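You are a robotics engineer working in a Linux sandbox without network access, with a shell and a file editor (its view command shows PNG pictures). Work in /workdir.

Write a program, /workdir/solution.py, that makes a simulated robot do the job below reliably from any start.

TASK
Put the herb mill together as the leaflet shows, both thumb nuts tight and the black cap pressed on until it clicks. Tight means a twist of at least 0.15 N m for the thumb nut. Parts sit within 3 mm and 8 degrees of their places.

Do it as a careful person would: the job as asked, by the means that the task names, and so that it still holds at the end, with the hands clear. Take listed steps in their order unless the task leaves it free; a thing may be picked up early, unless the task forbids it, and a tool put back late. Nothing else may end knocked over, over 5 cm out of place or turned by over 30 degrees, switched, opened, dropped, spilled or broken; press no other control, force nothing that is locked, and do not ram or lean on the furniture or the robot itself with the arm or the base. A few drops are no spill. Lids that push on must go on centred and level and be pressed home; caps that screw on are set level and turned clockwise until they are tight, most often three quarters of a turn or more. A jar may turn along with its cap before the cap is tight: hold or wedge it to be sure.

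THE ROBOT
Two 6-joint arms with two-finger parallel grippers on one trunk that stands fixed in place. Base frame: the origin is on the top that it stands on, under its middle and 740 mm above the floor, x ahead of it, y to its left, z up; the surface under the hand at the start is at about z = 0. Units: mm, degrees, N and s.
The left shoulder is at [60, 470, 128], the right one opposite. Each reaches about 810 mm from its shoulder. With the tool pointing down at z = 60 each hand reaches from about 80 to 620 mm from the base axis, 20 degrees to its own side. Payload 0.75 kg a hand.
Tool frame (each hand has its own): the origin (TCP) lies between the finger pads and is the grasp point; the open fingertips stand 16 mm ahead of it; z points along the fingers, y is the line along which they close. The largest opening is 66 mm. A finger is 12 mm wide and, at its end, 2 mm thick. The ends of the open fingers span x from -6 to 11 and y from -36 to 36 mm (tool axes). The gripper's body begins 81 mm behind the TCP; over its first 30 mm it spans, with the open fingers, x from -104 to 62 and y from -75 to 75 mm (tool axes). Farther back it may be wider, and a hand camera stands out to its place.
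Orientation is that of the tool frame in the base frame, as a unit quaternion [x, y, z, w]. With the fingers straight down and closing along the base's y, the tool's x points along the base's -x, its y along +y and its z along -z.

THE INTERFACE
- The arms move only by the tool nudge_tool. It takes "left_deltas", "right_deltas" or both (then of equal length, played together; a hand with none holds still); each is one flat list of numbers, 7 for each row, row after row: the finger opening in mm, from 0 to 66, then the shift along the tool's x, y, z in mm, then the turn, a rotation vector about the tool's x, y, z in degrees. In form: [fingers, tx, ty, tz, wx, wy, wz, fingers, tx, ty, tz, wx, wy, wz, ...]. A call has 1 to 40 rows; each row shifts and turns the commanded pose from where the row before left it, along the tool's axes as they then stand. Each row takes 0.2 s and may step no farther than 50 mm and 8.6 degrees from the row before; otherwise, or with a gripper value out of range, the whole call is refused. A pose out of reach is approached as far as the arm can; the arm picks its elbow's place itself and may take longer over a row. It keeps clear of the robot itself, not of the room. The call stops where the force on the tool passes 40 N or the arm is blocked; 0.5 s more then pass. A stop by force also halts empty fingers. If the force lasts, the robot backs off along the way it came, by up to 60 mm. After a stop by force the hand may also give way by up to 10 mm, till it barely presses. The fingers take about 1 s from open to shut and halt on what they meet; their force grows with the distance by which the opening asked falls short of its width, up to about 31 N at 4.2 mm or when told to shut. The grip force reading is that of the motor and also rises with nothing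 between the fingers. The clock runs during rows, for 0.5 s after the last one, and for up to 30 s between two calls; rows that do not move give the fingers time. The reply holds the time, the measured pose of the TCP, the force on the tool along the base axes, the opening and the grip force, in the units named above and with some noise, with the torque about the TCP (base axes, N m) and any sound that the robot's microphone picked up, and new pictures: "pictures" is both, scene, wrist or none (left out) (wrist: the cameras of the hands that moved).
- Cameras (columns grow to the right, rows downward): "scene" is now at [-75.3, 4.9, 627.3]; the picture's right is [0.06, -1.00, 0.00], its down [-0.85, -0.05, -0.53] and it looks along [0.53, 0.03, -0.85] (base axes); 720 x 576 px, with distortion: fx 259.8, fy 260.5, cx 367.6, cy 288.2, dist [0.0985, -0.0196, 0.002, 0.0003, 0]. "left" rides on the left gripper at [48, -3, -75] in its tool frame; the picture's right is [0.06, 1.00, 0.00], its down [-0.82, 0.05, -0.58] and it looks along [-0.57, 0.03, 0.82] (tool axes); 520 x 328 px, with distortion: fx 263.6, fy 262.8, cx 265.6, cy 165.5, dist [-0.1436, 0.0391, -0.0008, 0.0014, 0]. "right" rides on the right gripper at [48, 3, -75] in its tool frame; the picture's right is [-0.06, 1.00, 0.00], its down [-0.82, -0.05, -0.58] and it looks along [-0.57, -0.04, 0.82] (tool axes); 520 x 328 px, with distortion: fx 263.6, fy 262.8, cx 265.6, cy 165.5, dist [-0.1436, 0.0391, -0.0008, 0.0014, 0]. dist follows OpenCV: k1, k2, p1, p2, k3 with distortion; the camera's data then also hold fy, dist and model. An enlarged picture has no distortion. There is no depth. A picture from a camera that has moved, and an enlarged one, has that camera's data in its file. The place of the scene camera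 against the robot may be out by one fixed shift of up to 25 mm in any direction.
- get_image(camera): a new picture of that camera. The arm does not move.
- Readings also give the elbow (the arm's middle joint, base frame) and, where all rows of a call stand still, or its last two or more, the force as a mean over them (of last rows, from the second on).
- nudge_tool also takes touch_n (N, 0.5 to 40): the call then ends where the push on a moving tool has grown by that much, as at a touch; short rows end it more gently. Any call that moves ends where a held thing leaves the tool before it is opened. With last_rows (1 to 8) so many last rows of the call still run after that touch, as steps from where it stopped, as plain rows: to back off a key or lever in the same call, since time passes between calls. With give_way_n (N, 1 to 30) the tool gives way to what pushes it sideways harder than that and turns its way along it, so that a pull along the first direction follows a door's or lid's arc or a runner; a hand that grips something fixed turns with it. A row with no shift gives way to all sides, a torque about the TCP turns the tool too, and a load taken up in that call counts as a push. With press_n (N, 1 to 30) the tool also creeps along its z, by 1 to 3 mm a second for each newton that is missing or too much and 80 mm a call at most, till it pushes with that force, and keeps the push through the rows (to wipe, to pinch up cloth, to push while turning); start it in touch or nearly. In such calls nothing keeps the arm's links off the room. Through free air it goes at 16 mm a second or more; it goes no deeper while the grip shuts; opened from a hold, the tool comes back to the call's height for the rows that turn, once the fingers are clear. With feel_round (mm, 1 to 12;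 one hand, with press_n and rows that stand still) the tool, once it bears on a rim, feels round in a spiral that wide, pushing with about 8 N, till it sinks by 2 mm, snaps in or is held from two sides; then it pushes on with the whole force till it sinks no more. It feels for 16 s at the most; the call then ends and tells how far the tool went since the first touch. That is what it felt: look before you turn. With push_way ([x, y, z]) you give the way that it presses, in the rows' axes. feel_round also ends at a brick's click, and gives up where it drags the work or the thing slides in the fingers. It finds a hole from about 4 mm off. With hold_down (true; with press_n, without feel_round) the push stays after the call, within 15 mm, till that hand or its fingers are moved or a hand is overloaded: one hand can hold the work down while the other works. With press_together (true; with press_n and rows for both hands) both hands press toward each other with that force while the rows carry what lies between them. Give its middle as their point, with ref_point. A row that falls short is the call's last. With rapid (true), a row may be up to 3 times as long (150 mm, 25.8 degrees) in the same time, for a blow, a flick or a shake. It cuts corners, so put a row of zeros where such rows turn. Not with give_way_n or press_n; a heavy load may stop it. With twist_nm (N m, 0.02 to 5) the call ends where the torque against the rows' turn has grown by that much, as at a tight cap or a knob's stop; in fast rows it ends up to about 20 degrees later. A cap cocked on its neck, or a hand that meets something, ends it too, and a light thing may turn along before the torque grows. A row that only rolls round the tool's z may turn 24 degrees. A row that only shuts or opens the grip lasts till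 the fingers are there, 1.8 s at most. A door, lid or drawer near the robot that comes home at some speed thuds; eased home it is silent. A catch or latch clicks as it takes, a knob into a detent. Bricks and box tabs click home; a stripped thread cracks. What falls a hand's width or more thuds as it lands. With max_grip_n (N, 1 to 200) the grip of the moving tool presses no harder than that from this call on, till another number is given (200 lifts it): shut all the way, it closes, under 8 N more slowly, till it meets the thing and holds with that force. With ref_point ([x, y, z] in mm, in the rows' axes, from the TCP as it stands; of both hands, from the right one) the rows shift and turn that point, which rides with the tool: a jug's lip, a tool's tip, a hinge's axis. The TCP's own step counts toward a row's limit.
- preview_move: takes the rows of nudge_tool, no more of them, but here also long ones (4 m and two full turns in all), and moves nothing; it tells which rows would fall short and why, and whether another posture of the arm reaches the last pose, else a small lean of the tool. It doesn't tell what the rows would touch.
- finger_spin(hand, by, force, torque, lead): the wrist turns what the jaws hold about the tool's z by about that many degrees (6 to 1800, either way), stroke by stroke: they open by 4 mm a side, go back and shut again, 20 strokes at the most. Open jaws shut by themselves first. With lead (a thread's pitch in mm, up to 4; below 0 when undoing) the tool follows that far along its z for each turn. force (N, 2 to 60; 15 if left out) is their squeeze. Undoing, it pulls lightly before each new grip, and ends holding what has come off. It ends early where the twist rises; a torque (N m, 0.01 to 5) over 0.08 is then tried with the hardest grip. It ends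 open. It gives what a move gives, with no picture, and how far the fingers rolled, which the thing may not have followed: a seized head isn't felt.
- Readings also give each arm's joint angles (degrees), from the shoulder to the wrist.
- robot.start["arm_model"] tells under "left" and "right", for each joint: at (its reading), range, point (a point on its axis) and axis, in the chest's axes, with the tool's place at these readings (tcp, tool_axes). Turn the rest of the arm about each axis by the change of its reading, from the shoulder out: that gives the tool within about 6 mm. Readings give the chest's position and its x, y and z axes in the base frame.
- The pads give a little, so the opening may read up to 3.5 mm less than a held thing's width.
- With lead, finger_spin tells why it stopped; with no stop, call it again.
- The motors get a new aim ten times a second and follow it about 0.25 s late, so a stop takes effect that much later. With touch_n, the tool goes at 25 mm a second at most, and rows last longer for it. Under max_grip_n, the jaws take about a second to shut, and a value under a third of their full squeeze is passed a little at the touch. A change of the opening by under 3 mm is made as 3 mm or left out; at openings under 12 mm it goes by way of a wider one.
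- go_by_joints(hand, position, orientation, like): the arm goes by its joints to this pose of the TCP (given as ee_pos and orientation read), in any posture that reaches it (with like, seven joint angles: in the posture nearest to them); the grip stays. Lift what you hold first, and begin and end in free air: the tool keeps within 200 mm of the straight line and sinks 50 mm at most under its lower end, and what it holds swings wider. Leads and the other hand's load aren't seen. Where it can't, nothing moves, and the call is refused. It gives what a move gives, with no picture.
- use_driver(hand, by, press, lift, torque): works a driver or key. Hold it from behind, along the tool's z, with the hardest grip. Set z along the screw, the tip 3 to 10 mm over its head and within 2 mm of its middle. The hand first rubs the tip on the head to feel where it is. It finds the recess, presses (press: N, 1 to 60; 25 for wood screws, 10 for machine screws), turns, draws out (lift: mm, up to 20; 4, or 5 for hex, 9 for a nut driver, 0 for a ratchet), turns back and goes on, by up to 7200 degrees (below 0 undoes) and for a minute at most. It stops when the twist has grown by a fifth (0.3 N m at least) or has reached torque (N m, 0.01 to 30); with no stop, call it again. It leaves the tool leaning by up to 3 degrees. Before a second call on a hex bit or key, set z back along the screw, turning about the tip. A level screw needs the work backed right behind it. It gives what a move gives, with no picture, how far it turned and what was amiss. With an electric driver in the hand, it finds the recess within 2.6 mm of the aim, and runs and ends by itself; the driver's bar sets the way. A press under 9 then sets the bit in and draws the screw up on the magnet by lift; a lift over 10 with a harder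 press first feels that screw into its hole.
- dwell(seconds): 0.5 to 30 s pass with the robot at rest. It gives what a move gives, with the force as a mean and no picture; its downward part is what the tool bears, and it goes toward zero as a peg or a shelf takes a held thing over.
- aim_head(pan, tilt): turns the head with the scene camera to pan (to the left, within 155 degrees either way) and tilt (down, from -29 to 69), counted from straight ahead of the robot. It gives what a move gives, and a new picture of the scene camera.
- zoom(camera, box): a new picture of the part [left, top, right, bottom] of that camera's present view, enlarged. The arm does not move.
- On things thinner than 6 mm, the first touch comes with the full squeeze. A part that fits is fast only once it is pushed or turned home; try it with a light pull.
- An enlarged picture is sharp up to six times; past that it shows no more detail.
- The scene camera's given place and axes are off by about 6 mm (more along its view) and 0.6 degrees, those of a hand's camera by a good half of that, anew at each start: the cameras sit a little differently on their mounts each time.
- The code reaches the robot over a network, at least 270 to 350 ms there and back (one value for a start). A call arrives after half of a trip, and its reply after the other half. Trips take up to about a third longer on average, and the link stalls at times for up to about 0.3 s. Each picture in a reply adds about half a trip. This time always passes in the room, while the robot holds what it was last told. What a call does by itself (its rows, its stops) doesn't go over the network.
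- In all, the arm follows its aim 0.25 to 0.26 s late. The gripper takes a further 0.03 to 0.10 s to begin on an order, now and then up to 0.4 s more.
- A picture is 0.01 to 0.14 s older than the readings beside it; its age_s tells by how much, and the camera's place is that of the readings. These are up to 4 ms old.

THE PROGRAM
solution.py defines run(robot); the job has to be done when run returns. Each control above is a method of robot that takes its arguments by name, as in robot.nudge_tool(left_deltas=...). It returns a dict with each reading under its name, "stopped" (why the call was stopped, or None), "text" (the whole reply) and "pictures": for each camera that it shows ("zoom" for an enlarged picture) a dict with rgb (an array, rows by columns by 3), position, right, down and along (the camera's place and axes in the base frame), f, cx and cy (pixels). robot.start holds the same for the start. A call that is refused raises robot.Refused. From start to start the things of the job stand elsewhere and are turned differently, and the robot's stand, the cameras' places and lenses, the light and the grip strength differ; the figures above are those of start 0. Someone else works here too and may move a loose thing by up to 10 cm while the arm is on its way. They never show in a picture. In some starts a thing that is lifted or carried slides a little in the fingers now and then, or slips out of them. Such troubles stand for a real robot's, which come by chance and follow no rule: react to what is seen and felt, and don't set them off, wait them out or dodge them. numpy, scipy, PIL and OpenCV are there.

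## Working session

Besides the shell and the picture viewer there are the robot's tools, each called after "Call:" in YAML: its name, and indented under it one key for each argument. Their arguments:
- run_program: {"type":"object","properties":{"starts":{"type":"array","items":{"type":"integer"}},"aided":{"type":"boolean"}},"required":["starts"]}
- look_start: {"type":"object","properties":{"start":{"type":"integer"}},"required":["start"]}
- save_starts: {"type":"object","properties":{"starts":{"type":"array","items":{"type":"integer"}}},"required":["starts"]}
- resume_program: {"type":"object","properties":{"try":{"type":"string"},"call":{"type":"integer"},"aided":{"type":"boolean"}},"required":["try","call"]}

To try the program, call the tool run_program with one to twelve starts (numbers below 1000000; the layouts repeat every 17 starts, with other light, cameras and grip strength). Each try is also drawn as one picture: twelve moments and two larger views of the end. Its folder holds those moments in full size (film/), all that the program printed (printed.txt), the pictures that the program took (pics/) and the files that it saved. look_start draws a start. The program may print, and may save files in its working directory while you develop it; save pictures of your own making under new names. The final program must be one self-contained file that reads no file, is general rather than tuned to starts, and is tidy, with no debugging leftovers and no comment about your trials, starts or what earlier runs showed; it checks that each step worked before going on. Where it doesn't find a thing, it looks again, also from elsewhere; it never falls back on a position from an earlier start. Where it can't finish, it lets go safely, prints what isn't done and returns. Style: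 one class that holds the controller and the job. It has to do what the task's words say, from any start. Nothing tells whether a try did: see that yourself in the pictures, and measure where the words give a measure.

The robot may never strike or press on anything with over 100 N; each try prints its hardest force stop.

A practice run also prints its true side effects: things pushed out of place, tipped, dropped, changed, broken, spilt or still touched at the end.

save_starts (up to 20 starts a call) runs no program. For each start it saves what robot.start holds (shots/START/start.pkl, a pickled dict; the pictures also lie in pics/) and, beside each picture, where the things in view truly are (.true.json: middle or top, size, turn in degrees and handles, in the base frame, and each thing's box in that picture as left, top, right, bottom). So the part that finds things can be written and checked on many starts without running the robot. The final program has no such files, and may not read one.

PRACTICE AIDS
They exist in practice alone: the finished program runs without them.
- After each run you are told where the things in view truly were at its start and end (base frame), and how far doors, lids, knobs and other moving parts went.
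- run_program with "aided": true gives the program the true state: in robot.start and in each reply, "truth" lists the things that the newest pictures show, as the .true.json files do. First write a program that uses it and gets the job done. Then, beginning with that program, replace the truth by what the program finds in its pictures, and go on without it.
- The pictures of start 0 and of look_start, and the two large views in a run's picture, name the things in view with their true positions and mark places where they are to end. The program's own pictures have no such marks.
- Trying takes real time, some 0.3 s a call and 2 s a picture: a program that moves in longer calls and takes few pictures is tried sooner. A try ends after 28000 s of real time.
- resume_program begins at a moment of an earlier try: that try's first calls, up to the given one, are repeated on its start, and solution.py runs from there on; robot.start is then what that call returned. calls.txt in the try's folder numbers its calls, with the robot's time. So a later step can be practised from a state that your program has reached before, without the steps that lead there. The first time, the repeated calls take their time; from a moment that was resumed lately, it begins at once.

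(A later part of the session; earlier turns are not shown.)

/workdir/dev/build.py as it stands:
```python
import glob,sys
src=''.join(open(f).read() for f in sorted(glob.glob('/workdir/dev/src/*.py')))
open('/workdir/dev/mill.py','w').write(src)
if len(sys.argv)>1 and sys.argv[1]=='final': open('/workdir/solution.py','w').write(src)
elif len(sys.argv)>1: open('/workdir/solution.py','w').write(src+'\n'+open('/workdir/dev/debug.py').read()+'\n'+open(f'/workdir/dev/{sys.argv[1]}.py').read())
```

```bash
cd /workdir; cat runs/016_start0/out.txt runs/017_start8/out.txt; tail -25 runs/017_start8/solution.py | cut -c1-260
```

```text
[ 33.  19.  78.  30.  79. -87.] [ 77.  19.  78. -30.  79.  85.] ok
[77. 19. 78.  0. 79.  0.] [ 77.  19.  78. -60.  79.   0.] ok
[77. 19. 78.  0. 79.  0.] [ 77.  19.  78.   0.  79. 160.] ok
[55.  9. 65.  0. 30.  0.] [ 55.   9.  65.   0.  30. 160.] ok
[55.  9. 65.  0. 30.  0.] [  55.    9.   65.    0.   30. -160.] ok
[55.  9. 65.  0. 80.  0.] [ 55.   9.  65.   0.  80. 160.] ok
[55.  9. 65.  0. 80.  0.] [  55.    9.   65.    0.   80. -160.] ok
[ 55.   9.  65.   0. 100.   0.] [ 55.   9.  65.   0. 100. 160.] ok
[ 55.   9.  65.   0. 100.   0.] [  55.    9.   65.    0.  100. -160.] ok
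[ 55.   9.  65.   0. 116.   0.] [ 55.   9.  65.   0. 116. 160.] ok
[ 55.   9.  65.   0. 116.   0.] [  55.    9.   65.    0.  116. -160.] ok
[55.  9. 65.  0. 80.  0.] [ 55.   9.  65. 100.  80.   0.] ok
[55.  9. 65.  0. 80.  0.] [  55.    9.   65. -100.   80.    0.] ok
[55. 19. 78.  0. 79.  0.] [145.  19.  78.   0.  79.   0.] (array([79., 19., 78.,  0., 79.,  0.]), array([149.,  13., 156.]), ' row 18, 19, 20, 21, 22, 23, 24, 25, 26, 27, 28, 29, 30, 31, 32, 33, 34, 35, 36, 37, 38, 39, 40 (row 18: the arm would meet')
[ 55.   0. 100.   0.  80.   0.] [145.   0. 100.   0.  80.   0.] (array([ 79.,   0., 100.,   0.,  80.,   0.]), array([128., 122., 176.]), ' row 18, 19, 20, 21, 22, 23, 24, 25, 26, 27, 28, 29, 30, 31, 32, 33, 34, 35, 36, 37, 38, 39, 40 (row 18: the arm would meet')
[ 55. -20. 120.   0.  80.   0.] [145. -20. 120.   0.  80.   0.] (array([ 79., -20., 120.,   0.,  80.,   0.]), array([107., 226., 178.]), ' row 18, 19, 20, 21, 22, 23, 24, 25, 26, 27, 28, 29, 30, 31, 32, 33, 34, 35, 36, 37, 38, 39, 40 (row 18: the arm would meet')
[55. 35. 50.  0. 90.  0.] [145.  35.  50.   0.  90.   0.] (array([79., 35., 50.,  0., 90.,  0.]), array([162., -57., 167.]), ' row 18, 19, 20, 21, 22, 23, 24, 25, 26, 27, 28, 29, 30, 31, 32, 33, 34, 35, 36, 37, 38, 39, 40 (row 18: the arm would meet')
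[ 55.  20. 100.   0.  30.   0.] [145.  20. 100.   0.  30.   0.] (array([ 79.,  20., 100.,   0.,  30.,   0.]), array([159., -39.,  67.]), ' row 18, 19, 20, 21, 22, 23, 24, 25, 26, 27, 28, 29, 30, 31, 32, 33, 34, 35, 36, 37, 38, 39, 40 (row 18: the arm would meet')
[ 20.   0. 100.   0.  80.   0.] [ 20. -30. 165.   0.  45.   0.] (array([ 20., -28., 161.,   0.,  47.,   0.]), array([184., 425.,  18.]), " row 38, 39, 40 (row 38: the arm would meet the robot's body; short by 9.0 mm and 0.0 degrees; no clear posture reaches the")
[ 20.   0. 100.   0.  80.   0.] [ 20. -10. 140.   0. 110.   0.] ok
[ 20.   0. 100.   0.  80.   0.] [ 20.  25. 125.   0.  30.   0.] ok
left [ 85. -50. 120.   0.  80.   0.] ok
left [ 85.   0. 100.   0.  80.   0.] (array([ 77.5,   0. , 100. ,   0. ,  80. ,   0. ]), "(row 25: the arm would meet the robot's body; short by 3.0 mm and 1.0 degre")
left [85. 45. 40.  0. 80.  0.] (array([77.5, 45. , 40. ,  0. , 80. ,  0. ]), "(row 25: the arm would meet the robot's body; short by 6.0 mm and 0.0 degre")
left [85. 60. 40.  0. 80.  0.] (array([77.5, 60. , 40. ,  0. , 80. ,  0. ]), "(row 25: the arm would meet the robot's body; short by 5.0 mm and 1.0 degre")
left [-100.    0.  100.    0.   80.    0.] (array([-66.7,   0. , 100. ,   0. ,  80. ,   0. ]), "(row 30: the arm would meet the robot's body; short by 6.0 mm and 1.0 degre")
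left [ 82. -20. 120.   0.  80.   0.] ok
left [ 90. -20. 120.   0.  80.   0.] (array([ 80., -20., 120.,   0.,  80.,   0.]), "(row 25: the arm would meet the robot's body; short by 3.0 mm and 1.0 degrees; no clear posture reaches the last pose from here; it does with the tool turned by [0.0, 30.0, 0.0] degrees about the base axes)")
left [100. -20. 120.   0.  80.   0.] (array([ 78., -20., 120.,   0.,  80.,   0.]), "(row 18: the arm would meet the robot's body; short by 4.0 mm and 1.0 degrees; no clear posture reaches the last pose from here)")
left [115. -20. 120.   0.  80.   0.] (array([ 77.5, -20. , 120. ,   0. ,  80. ,   0. ]), "(row 15: the arm would meet the robot's body; short by 3.0 mm and 1.0 degrees; no clear posture reaches the last pose from here)")
left [130. -20. 120.   0.  80.   0.] (array([ 78., -20., 120.,   0.,  80.,   0.]), "(row 14: the arm would meet the robot's body; short by 6.0 mm and 1.0 degrees; no clear posture reaches the last pose from here)")
right [ 85. -50. 120.   0.  80.   0.] ok
right [ 85.   0. 100.   0.  80.   0.] (array([ 77.5,   0. , 100. ,   0. ,  80. ,   0. ]), "(row 25: the arm would meet the robot's body; short by 3.0 mm and 1.0 degre")
right [85. 45. 40.  0. 80.  0.] (array([77.5, 45. , 40. ,  0. , 80. ,  0. ]), "(row 25: the arm would meet the robot's body; short by 5.0 mm and 0.0 degre")
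right [85. 60. 40.  0. 80.  0.] (array([77.5, 60. , 40. ,  0. , 80. ,  0. ]), "(row 25: the arm would meet the robot's body; short by 5.0 mm and 1.0 degre")
right [-100.    0.  100.    0.   80.    0.] (array([-66.7,   0. , 100. ,   0. ,  80. ,   0. ]), "(row 30: the arm would meet the robot's body; short by 7.0 mm and 1.0 degre")
import sys,re; sys.path.insert(0,'/workdir/dev')
from lib import *
from arm import *
np.set_printoptions(precision=1,suppress=True,linewidth=220)
def run(robot):
    d=Dev(robot); out=open('out.txt','w')
    def sync(h,q):
        T=fk(h,np.array(q,float)); d.call('go_by_joints',hand=h,position=list(T[:3,3]),orientation=list(Rot.from_matrix(T[:3,:3]).as_quat())); d.cmd[h]=(T[:3,3],T[:3,:3])
    def scan(a,b,full=False):
        d.cmd[h]=c0; a=np.array(a,float); b=np.array(b,float); qs=np.r_[np.linspace(q0,a,11)[1:],np.linspace(a,b,31)[1:]]; r=[]
        for q in qs: T=fk(h,q); r+=d.rows(h,T[:3,3],T[:3,:3],n=1)
        t=robot.preview_move(**{h+'_deltas':[float(x) for k in r for x in k]})['text']
        m=re.search(r'\(row (\d+)',t)
        print(h,b,(qs[int(m.group(1))-1],t[m.start():][:260 if full else 75]) if m else 'ok',file=out)
    for h,o in(('left','right'),('right','left')):
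        sync(o,[20,-20,70,0,100,0]); q0=np.array([55,9,85,0,70,0.]); sync(h,q0); c0=d.cmd[h]
        for q2,q3 in((-50,120),(0,100),(45,40),(60,40)): scan([70,q2,q3,0,80,0],[85,q2,q3,0,80,0])
        scan([0,0,100,0,80,0],[-100,0,100,0,80,0])
        if h=='left':
            for q1 in(82,90,100,115,130): scan([70,-20,120,0,80,0],[q1,-20,120,0,80,0],True)
    out.close()
```

```bash
cd /workdir/dev; ls; python3 build.py x9; wc -l ../solution.py; ls /workdir
```

```text
__pycache__
a.txt
arm.py
b.txt
ba.py
ba0.py
ba2.py
build.py
core.py
debug.py
e.py
ed.py
found.pkl
ft0.pkl
ft1.pkl
h.py
hyps0.pkl
hyps1.pkl
kin.py
lib.py
mill.py
mm.py
models.py
mon.sh
mon.txt
mont.py
mv.pkl
mv2.pkl
mv3.pkl
parts0.pkl
parts0.py
src
src_043
src_046
src_051
src_052
t1.py
t10.py
t11.py
t12.py
t13.py
t14.py
t15.py
t16.py
t17.py
t18.py
t19.py
t2.py
t20.py
t21.py
t22.py
t23.py
t24.py
t25.py
t26.py
t3.py
t30.py
t31.py
t32.py
t33.py
t34.py
t35.py
t36.py
t37.py
t38.py
t39.py
t4.py
t40.py
t41.py
t42.py
t43.py
t44.py
t45.py
t46.py
t5.py
t6.py
t7.py
t8.py
t9.py
x1.py
x10.py
x11.py
x12.py
x13.py
x2.py
x3.py
x4.py
x5.py
x6.py
x7.py
x8.py
x9.py
2223 ../solution.py
dev
m.png
m1.png
pics
runs
sheet.py
sheet0.png
sheet1.png
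shots
solution.py
start0
```

Call:
run_program:
  starts: [48,49,50,51,52,53,54,55,56,57,58,59]
  aided: true

```text
start 48: the program ran to its end; ended at 1767 s after 637 calls; force stops 0; side effects: none; picture: runs/055_start48/film.png
truly, at the start (base frame, mm): mill box middle [151.0, -43.0, 19.0], turned 178.0 degrees; burr spindle middle [240.0, 88.0, 66.0], turned -167.0 degrees; burr ring middle [167.0, 87.0, 10.0], turned -8.0 degrees; mill hopper middle [422.0, 387.0, 24.0], turned 0.0 degrees; hopper lid middle [242.0, 266.0, 8.0], turned 166.0 degrees; setting collar middle [371.0, -165.0, 5.0], turned -102.0 degrees; crank handle middle [263.0, -215.0, 17.0], turned 126.0 degrees; thumb nut middle [144.0, -195.0, 7.0], turned -74.0 degrees; thumb nut middle [389.0, -249.0, 7.0], turned -19.0 degrees; spindle cap middle [106.0, -273.0, 8.0], turned -151.0 degrees; spindle rest middle [370.0, -80.0, 11.0], turned -90.0 degrees; leaflet middle [592.0, 71.0, 133.0], turned -91.0 degrees
truly, at the end (base frame, mm): mill box middle [151.0, -43.0, 19.0], turned 178.0 degrees; burr spindle middle [300.0, 80.0, 111.0], turned -106.0 degrees; burr ring middle [300.0, 80.0, 78.0], turned 7.0 degrees; mill hopper middle [300.0, 81.0, 100.0], turned 90.0 degrees; hopper lid middle [242.0, 266.0, 8.0], turned 166.0 degrees; setting collar middle [371.0, -165.0, 5.0], turned -102.0 degrees; crank handle middle [263.0, -215.0, 17.0], turned 126.0 degrees; thumb nut middle [219.0, -108.0, 12.0], turned -49.0 degrees; thumb nut middle [300.0, 20.0, 89.0], turned 39.0 degrees; spindle cap middle [106.0, -273.0, 8.0], turned -151.0 degrees
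Attempt 1 to fit the second nut failed: the second nut slipped out of the fingers.
Attempt 2 to fit the second nut failed: the second nut slipped out of the fingers.
Attempt 3 to fit the second nut failed: the second nut is nowhere to be seen.
Attempt 4 to fit the second nut failed: the second nut is nowhere to be seen.
Attempt 5 to fit the second nut failed: the second nut is nowhere to be seen.
Giving up: it was not possible to fit the second nut. Parts not fitted: second nut, lid, collar, crank, cap, box.

start 49: the program ran to its end; ended at 1462 s after 626 calls; force stops 0; side effects: none; picture: runs/055_start49/film.png
truly, at the start (base frame, mm): mill box middle [491.0, 318.0, 19.0], turned -94.0 degrees; burr spindle middle [367.0, -211.0, 58.0], turned 91.0 degrees; burr ring middle [325.0, -76.0, 10.0], turned -141.0 degrees; mill hopper middle [459.0, 424.0, 24.0], turned 19.0 degrees; hopper lid middle [243.0, 425.0, 8.0], turned -2.0 degrees; setting collar middle [326.0, -354.0, 5.0], turned 63.0 degrees; crank handle middle [290.0, -241.0, 17.0], turned 167.0 degrees; thumb nut middle [292.0, -142.0, 7.0], turned 42.0 degrees; thumb nut middle [224.0, -335.0, 7.0], turned 119.0 degrees; spindle cap middle [239.0, 111.0, 8.0], turned -24.0 degrees; spindle rest middle [420.0, -80.0, 11.0], turned -90.0 degrees; leaflet middle [609.0, 6.0, 133.0], turned -93.0 degrees
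truly, at the end (base frame, mm): mill box middle [336.0, 79.0, 27.0], turned -90.0 degrees; burr spindle middle [350.0, 80.0, 111.0], turned 30.0 degrees; burr ring middle [350.0, 80.0, 78.0], turned 145.0 degrees; mill hopper middle [349.0, 80.0, 100.0], turned 90.0 degrees; hopper lid middle [350.0, 80.0, 132.0], turned 102.0 degrees; setting collar middle [350.0, 80.0, 144.0], turned -117.0 degrees; crank handle middle [349.0, 49.0, 165.0], turned -91.0 degrees; thumb nut middle [350.0, 20.0, 89.0], turned 16.0 degrees; thumb nut middle [350.0, 140.0, 89.0], turned -4.0 degrees; spindle cap middle [350.0, 80.0, 169.0], turned -100.0 degrees
The herb mill is put together.

start 50: the program ran to its end; ended at 1375 s after 559 calls; force stops 0; side effects: none; picture: runs/055_start50/film.png
truly, at the start (base frame, mm): mill box middle [454.0, 177.0, 19.0], turned -85.0 degrees; burr spindle middle [495.0, -78.0, 58.0], turned -96.0 degrees; burr ring middle [305.0, 177.0, 10.0], turned 86.0 degrees; mill hopper middle [401.0, 292.0, 24.0], turned -18.0 degrees; hopper lid middle [295.0, 464.0, 8.0], turned 100.0 degrees; setting collar middle [332.0, -240.0, 5.0], turned -134.0 degrees; crank handle middle [471.0, 48.0, 17.0], turned -82.0 degrees; thumb nut middle [484.0, -197.0, 7.0], turned 6.0 degrees; thumb nut middle [435.0, -55.0, 7.0], turned 101.0 degrees; spindle cap middle [230.0, -10.0, 8.0], turned -139.0 degrees; spindle rest middle [420.0, -130.0, 11.0], turned -90.0 degrees; leaflet middle [639.0, 30.0, 133.0], turned -90.0 degrees
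truly, at the end (base frame, mm): mill box middle [335.0, 30.0, 27.0], turned -89.0 degrees; mill hopper middle [350.0, 31.0, 100.0], turned 90.0 degrees; hopper lid middle [349.0, 31.0, 132.0], turned -168.0 degrees; setting collar middle [349.0, 30.0, 144.0], turned 167.0 degrees; crank handle middle [350.0, -1.0, 165.0], turned -89.0 degrees; thumb nut middle [350.0, -30.0, 89.0], turned 64.0 degrees; thumb nut middle [350.0, 90.0, 89.0], turned 162.0 degrees; spindle cap middle [350.0, 30.0, 169.0], turned -161.0 degrees
Attempt 1 to fit the hopper failed: the hopper is not where it was.
The herb mill is put together.

start 51: the program ran to its end; ended at 1375 s after 574 calls; force stops 0; side effects: none; picture: runs/055_start51/film.png
truly, at the start (base frame, mm): mill box middle [183.0, 183.0, 19.0], turned 138.0 degrees; burr spindle middle [199.0, 79.0, 58.0], turned 59.0 degrees; burr ring middle [225.0, -64.0, 10.0], turned 167.0 degrees; mill hopper middle [428.0, 297.0, 24.0], turned 131.0 degrees; hopper lid middle [269.0, 396.0, 8.0], turned 68.0 degrees; setting collar middle [192.0, -374.0, 5.0], turned 9.0 degrees; crank handle middle [208.0, -218.0, 17.0], turned 106.0 degrees; thumb nut middle [453.0, -339.0, 7.0], turned -11.0 degrees; thumb nut middle [442.0, -225.0, 7.0], turned -4.0 degrees; spindle cap middle [443.0, -42.0, 8.0], turned 48.0 degrees; spindle rest middle [420.0, -130.0, 11.0], turned -90.0 degrees; leaflet middle [627.0, 25.0, 133.0], turned -91.0 degrees
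truly, at the end (base frame, mm): mill box middle [335.0, 30.0, 27.0], turned -89.0 degrees; mill hopper middle [349.0, 30.0, 100.0], turned 90.0 degrees; hopper lid middle [349.0, 30.0, 132.0], turned 169.0 degrees; setting collar middle [350.0, 30.0, 144.0], turned -104.0 degrees; crank handle middle [349.0, 0.0, 165.0], turned -91.0 degrees; thumb nut middle [350.0, -30.0, 89.0], turned 58.0 degrees; thumb nut middle [350.0, 90.0, 89.0], turned -16.0 degrees; spindle cap middle [350.0, 31.0, 169.0], turned 33.0 degrees
Attempt 1 to fit the ring failed: the ring slipped out of the fingers.
The herb mill is put together.

start 52: the program ran to its end; ended at 1688 s after 673 calls; force stops 0; side effects: none; picture: runs/055_start52/film.png
truly, at the start (base frame, mm): mill box middle [135.0, 283.0, 19.0], turned -82.0 degrees; burr spindle middle [440.0, -6.0, 58.0], turned -59.0 degrees; burr ring middle [227.0, 189.0, 10.0], turned -55.0 degrees; mill hopper middle [385.0, 460.0, 24.0], turned 76.0 degrees; hopper lid middle [215.0, 396.0, 8.0], turned 151.0 degrees; setting collar middle [226.0, 59.0, 5.0], turned -54.0 degrees; crank handle middle [455.0, 146.0, 17.0], turned 160.0 degrees; thumb nut middle [244.0, -325.0, 7.0], turned 44.0 degrees; thumb nut middle [498.0, -4.0, 7.0], turned 121.0 degrees; spindle cap middle [300.0, -346.0, 8.0], turned 53.0 degrees
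truly, at the end (base frame, mm): mill box middle [336.0, 79.0, 27.0], turned -90.0 degrees; burr ring middle [350.0, 80.0, 78.0], turned -11.0 degrees; mill hopper middle [350.0, 81.0, 100.0], turned -90.0 degrees; hopper lid middle [349.0, 81.0, 132.0], turned -79.0 degrees; setting collar middle [349.0, 81.0, 144.0], turned 21.0 degrees; crank handle middle [349.0, 49.0, 165.0], turned -91.0 degrees; thumb nut middle [350.0, 140.0, 89.0], turned -60.0 degrees; thumb nut middle [350.0, 20.0, 89.0], turned -11.0 degrees; spindle cap middle [350.0, 80.0, 169.0], turned -132.0 degrees
Attempt 1 to fit the ring failed: the ring does not sit in its place.
The herb mill is put together.

start 53: the program ran to its end; ended at 759 s after 343 calls; force stops 4, the hardest at 52 N; side effects: hm hopper is still touched; picture: runs/055_start53/film.png
truly, at the start (base frame, mm): mill box middle [350.0, 251.0, 19.0], turned -70.0 degrees; burr spindle middle [343.0, 167.0, 58.0], turned -142.0 degrees; burr ring middle [359.0, -283.0, 10.0], turned -108.0 degrees; mill hopper middle [559.0, 344.0, 24.0], turned 126.0 degrees; hopper lid middle [239.0, 402.0, 8.0], turned 176.0 degrees; setting collar middle [261.0, -264.0, 5.0], turned -103.0 degrees; crank handle middle [417.0, -465.0, 17.0], turned 43.0 degrees; thumb nut middle [403.0, -392.0, 7.0], turned -158.0 degrees; thumb nut middle [184.0, -57.0, 7.0], turned 16.0 degrees; spindle cap middle [226.0, -25.0, 8.0], turned -159.0 degrees; spindle rest middle [420.0, -130.0, 11.0], turned -90.0 degrees; leaflet middle [600.0, 7.0, 133.0], turned -80.0 degrees
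truly, at the end (base frame, mm): mill box middle [350.0, 251.0, 19.0], turned -70.0 degrees; burr spindle middle [350.0, 30.0, 111.0], turned -97.0 degrees; burr ring middle [350.0, 30.0, 78.0], turned -167.0 degrees; mill hopper middle [350.0, 31.0, 100.0], turned 90.0 degrees; hopper lid middle [239.0, 402.0, 8.0], turned 176.0 degrees; setting collar middle [261.0, -264.0, 5.0], turned -103.0 degrees; thumb nut middle [350.0, -30.0, 89.0], turned -86.0 degrees; thumb nut middle [184.0, -57.0, 7.0], turned 16.0 degrees; spindle cap middle [226.0, -25.0, 8.0], turned -159.0 degrees; spindle rest middle [420.0, -130.0, 11.0], turned -90.0 degrees; leaflet middle [600.0, 7.0, 133.0], turned -80.0 degrees
Attempt 1 to fit the first nut failed: the right arm was stopped: stopped in row 2 (right hand): the force on the tool passed its limit at 41 N (the readings are from after the stop); the commanded pose is now the measured one.
Attempt 2 to fit the first nut failed: the right arm was stopped: stopped in row 4 (right hand): the force on the tool passed its limit at 52 N (the readings are from after the stop); the commanded pose is now the measured one.
Attempt 3 to fit the first nut failed: the right arm was stopped: stopped in row 4 (right hand): the force on the tool passed its limit at 52 N (the readings are from after the stop); the commanded pose is now the measured one.
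Giving up: it was not possible to fit the first nut. Parts not fitted: first nut, second nut, lid, collar, crank, cap, box.

start 54: the program ran to its end; ended at 1324 s after 535 calls; force stops 0; side effects: none; picture: runs/055_start54/film.png
truly, at the start (base frame, mm): mill box middle [208.0, 121.0, 19.0], turned 71.0 degrees; burr spindle middle [486.0, -112.0, 58.0], turned 164.0 degrees; burr ring middle [338.0, -116.0, 10.0], turned -105.0 degrees; mill hopper middle [463.0, 61.0, 24.0], turned 86.0 degrees; hopper lid middle [312.0, 251.0, 8.0], turned 37.0 degrees; setting collar middle [436.0, -292.0, 5.0], turned 113.0 degrees; crank handle middle [336.0, -243.0, 17.0], turned 114.0 degrees; thumb nut middle [273.0, -197.0, 7.0], turned 85.0 degrees; thumb nut middle [248.0, -64.0, 7.0], turned -82.0 degrees; spindle cap middle [224.0, -22.0, 8.0], turned 61.0 degrees; spindle rest middle [420.0, -130.0, 11.0], turned -90.0 degrees; leaflet middle [631.0, -1.0, 133.0], turned -88.0 degrees
truly, at the end (base frame, mm): mill box middle [336.0, 29.0, 27.0], turned -90.0 degrees; burr ring middle [350.0, 30.0, 78.0], turned -164.0 degrees; mill hopper middle [350.0, 30.0, 100.0], turned 90.0 degrees; hopper lid middle [350.0, 30.0, 132.0], turned 111.0 degrees; setting collar middle [350.0, 30.0, 144.0], turned -99.0 degrees; crank handle middle [349.0, 0.0, 165.0], turned -91.0 degrees; thumb nut middle [350.0, -30.0, 89.0], turned 129.0 degrees; thumb nut middle [350.0, 90.0, 89.0], turned -102.0 degrees; spindle cap middle [350.0, 30.0, 169.0], turned 45.0 degrees
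The herb mill is put together.

start 55: the program ran to its end; ended at 1928 s after 860 calls; force stops 0; side effects: none; picture: runs/055_start55/film.png
truly, at the start (base frame, mm): mill box middle [222.0, 169.0, 19.0], turned -30.0 degrees; burr spindle middle [298.0, -148.0, 58.0], turned 79.0 degrees; burr ring middle [198.0, -279.0, 10.0], turned 58.0 degrees; mill hopper middle [387.0, 413.0, 24.0], turned 125.0 degrees; hopper lid middle [404.0, 228.0, 8.0], turned -173.0 degrees; setting collar middle [159.0, 22.0, 5.0], turned 126.0 degrees; crank handle middle [452.0, -32.0, 17.0], turned 51.0 degrees; thumb nut middle [403.0, -260.0, 7.0], turned -144.0 degrees; thumb nut middle [373.0, -383.0, 7.0], turned 112.0 degrees; spindle cap middle [333.0, 134.0, 8.0], turned 157.0 degrees; spindle rest middle [420.0, -130.0, 11.0], turned -90.0 degrees; leaflet middle [639.0, 30.0, 133.0], turned -90.0 degrees
truly, at the end (base frame, mm): mill box middle [336.0, 31.0, 27.0], turned -90.0 degrees; burr spindle middle [350.0, 31.0, 111.0], turned -30.0 degrees; mill hopper middle [350.0, 30.0, 100.0], turned -90.0 degrees; hopper lid middle [350.0, 31.0, 132.0], turned -143.0 degrees; setting collar middle [350.0, 31.0, 144.0], turned 170.0 degrees; crank handle middle [350.0, 0.0, 165.0], turned -89.0 degrees; thumb nut middle [350.0, 90.0, 89.0], turned -170.0 degrees; thumb nut middle [350.0, -30.0, 89.0], turned 178.0 degrees; spindle cap middle [349.0, 32.0, 169.0], turned 171.0 degrees
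Attempt 1 to fit the first nut failed: the right arm was stopped: stopped in row 5 (right hand): the arm was blocked (hand on something outside); the commanded pose is now the measured one.
Attempt 1 to fit the crank failed: the crank is not where it was.
The herb mill is put together.

start 56: the program ran to its end; ended at 1392 s after 583 calls; force stops 0; side effects: none; picture: runs/055_start56/film.png
truly, at the start (base frame, mm): mill box middle [196.0, 236.0, 19.0], turned 134.0 degrees; burr spindle middle [426.0, 35.0, 58.0], turned -169.0 degrees; burr ring middle [168.0, 91.0, 10.0], turned -112.0 degrees; mill hopper middle [396.0, 284.0, 24.0], turned -107.0 degrees; hopper lid middle [206.0, 411.0, 8.0], turned 126.0 degrees; setting collar middle [114.0, -185.0, 5.0], turned 154.0 degrees; crank handle middle [113.0, -3.0, 17.0], turned 180.0 degrees; thumb nut middle [335.0, -252.0, 7.0], turned 58.0 degrees; thumb nut middle [161.0, -132.0, 7.0], turned 86.0 degrees; spindle cap middle [341.0, -348.0, 8.0], turned 32.0 degrees
truly, at the end (base frame, mm): mill box middle [285.0, 79.0, 27.0], turned -90.0 degrees; burr spindle middle [300.0, 79.0, 111.0], turned 84.0 degrees; mill hopper middle [300.0, 80.0, 100.0], turned -90.0 degrees; hopper lid middle [299.0, 79.0, 132.0], turned -128.0 degrees; setting collar middle [299.0, 79.0, 144.0], turned 65.0 degrees; crank handle middle [298.0, 48.0, 165.0], turned -93.0 degrees; thumb nut middle [300.0, 20.0, 89.0], turned 112.0 degrees; thumb nut middle [300.0, 140.0, 89.0], turned 12.0 degrees; spindle cap middle [299.0, 79.0, 169.0], turned -13.0 degrees
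Attempt 1 to fit the first nut failed: the first nut is not where it was.
Attempt 1 to fit the second nut failed: the second nut slipped out of the fingers.
Attempt 1 to fit the box failed: the box is not home.
The herb mill is put together.

start 57: the program ran to its end; ended at 1357 s after 564 calls; force stops 0; side effects: none; picture: runs/055_start57/film.png
truly, at the start (base frame, mm): mill box middle [205.0, 331.0, 19.0], turned -62.0 degrees; burr spindle middle [407.0, 56.0, 58.0], turned -104.0 degrees; burr ring middle [175.0, 15.0, 10.0], turned 176.0 degrees; mill hopper middle [418.0, 437.0, 24.0], turned -160.0 degrees; hopper lid middle [232.0, 461.0, 8.0], turned 178.0 degrees; setting collar middle [361.0, -225.0, 5.0], turned -103.0 degrees; crank handle middle [182.0, -237.0, 17.0], turned -9.0 degrees; thumb nut middle [183.0, -154.0, 7.0], turned 12.0 degrees; thumb nut middle [65.0, -274.0, 7.0], turned 65.0 degrees; spindle cap middle [214.0, 192.0, 8.0], turned -170.0 degrees; spindle rest middle [370.0, -80.0, 11.0], turned -90.0 degrees; leaflet middle [582.0, 97.0, 133.0], turned -90.0 degrees
truly, at the end (base frame, mm): mill box middle [285.0, 80.0, 27.0], turned -89.0 degrees; burr spindle middle [300.0, 81.0, 111.0], turned 150.0 degrees; mill hopper middle [300.0, 81.0, 100.0], turned -90.0 degrees; hopper lid middle [299.0, 81.0, 132.0], turned -108.0 degrees; setting collar middle [299.0, 81.0, 144.0], turned -147.0 degrees; crank handle middle [299.0, 51.0, 165.0], turned -91.0 degrees; thumb nut middle [300.0, 20.0, 89.0], turned 20.0 degrees; thumb nut middle [300.0, 140.0, 89.0], turned 17.0 degrees; spindle cap middle [299.0, 81.0, 169.0], turned -140.0 degrees
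Attempt 1 to fit the box failed: the box is not home.
The herb mill is put together.

start 58: the program ran to its end; ended at 1520 s after 495 calls; force stops 0; side effects: none; picture: runs/055_start58/film.png
truly, at the start (base frame, mm): mill box middle [215.0, 194.0, 19.0], turned 22.0 degrees; burr spindle middle [361.0, 44.0, 66.0], turned -163.0 degrees; burr ring middle [160.0, -133.0, 10.0], turned 128.0 degrees; mill hopper middle [370.0, 397.0, 24.0], turned 78.0 degrees; hopper lid middle [202.0, 335.0, 8.0], turned 118.0 degrees; setting collar middle [302.0, -103.0, 5.0], turned -5.0 degrees; crank handle middle [254.0, -172.0, 17.0], turned -22.0 degrees; thumb nut middle [536.0, -237.0, 7.0], turned 32.0 degrees; thumb nut middle [309.0, -288.0, 7.0], turned -168.0 degrees; spindle cap middle [421.0, -58.0, 8.0], turned -148.0 degrees; spindle rest middle [420.0, -130.0, 11.0], turned -90.0 degrees; leaflet middle [586.0, 128.0, 133.0], turned -95.0 degrees
truly, at the end (base frame, mm): mill box middle [215.0, 194.0, 19.0], turned 22.0 degrees; burr spindle middle [361.0, 44.0, 66.0], turned -163.0 degrees; burr ring middle [160.0, -133.0, 10.0], turned 128.0 degrees; mill hopper middle [370.0, 397.0, 24.0], turned 78.0 degrees; hopper lid middle [202.0, 335.0, 8.0], turned 118.0 degrees; setting collar middle [302.0, -103.0, 5.0], turned -5.0 degrees; crank handle middle [254.0, -172.0, 17.0], turned -22.0 degrees; thumb nut middle [536.0, -237.0, 7.0], turned 32.0 degrees; thumb nut middle [309.0, -288.0, 7.0], turned -168.0 degrees; spindle cap middle [421.0, -58.0, 8.0], turned -148.0 degrees
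Attempt 1 to fit the spindle failed: the spindle is nowhere to be seen.
Attempt 2 to fit the spindle failed: the spindle is nowhere to be seen.
Attempt 3 to fit the spindle failed: the spindle is nowhere to be seen.
Giving up: it was not possible to fit the spindle. Parts not fitted: spindle, ring, hopper, first nut, second nut, lid, collar, crank, cap, box.

start 59: the program ran to its end; ended at 797 s after 292 calls; force stops 0; side effects: none; picture: runs/055_start59/film.png
truly, at the start (base frame, mm): mill box middle [151.0, -98.0, 19.0], turned 86.0 degrees; burr spindle middle [98.0, -176.0, 58.0], turned -109.0 degrees; burr ring middle [339.0, -245.0, 10.0], turned 162.0 degrees; mill hopper middle [270.0, 404.0, 24.0], turned 25.0 degrees; hopper lid middle [90.0, 247.0, 8.0], turned 2.0 degrees; setting collar middle [55.0, 129.0, 5.0], turned -100.0 degrees; crank handle middle [257.0, -186.0, 17.0], turned 56.0 degrees; thumb nut middle [267.0, -281.0, 7.0], turned -22.0 degrees; thumb nut middle [2.0, -137.0, 7.0], turned 74.0 degrees; spindle cap middle [257.0, -385.0, 8.0], turned -115.0 degrees; leaflet middle [428.0, 77.0, 133.0], turned -93.0 degrees; spindle rest middle [270.0, -80.0, 11.0], turned -90.0 degrees
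truly, at the end (base frame, mm): mill box middle [151.0, -98.0, 19.0], turned 86.0 degrees; burr spindle middle [200.0, 80.0, 111.0], turned -171.0 degrees; burr ring middle [199.0, 80.0, 78.0], turned 153.0 degrees; mill hopper middle [199.0, 80.0, 100.0], turned 90.0 degrees; hopper lid middle [90.0, 247.0, 8.0], turned 2.0 degrees; setting collar middle [55.0, 129.0, 5.0], turned -100.0 degrees; crank handle middle [257.0, -186.0, 17.0], turned 56.0 degrees; thumb nut middle [200.0, 20.0, 89.0], turned 15.0 degrees; thumb nut middle [2.0, -137.0, 7.0], turned 74.0 degrees; spindle cap middle [257.0, -385.0, 8.0], turned -115.0 degrees
Attempt 1 to fit the ring failed: the ring slipped out of the fingers.
Attempt 1 to fit the second nut failed: no hand can bring the second nut to its place.
Attempt 2 to fit the second nut failed: no hand can bring the second nut to its place.
Attempt 3 to fit the second nut failed: no hand can bring the second nut to its place.
Giving up: it was not possible to fit the second nut. Parts not fitted: second nut, lid, collar, crank, cap, box.
```

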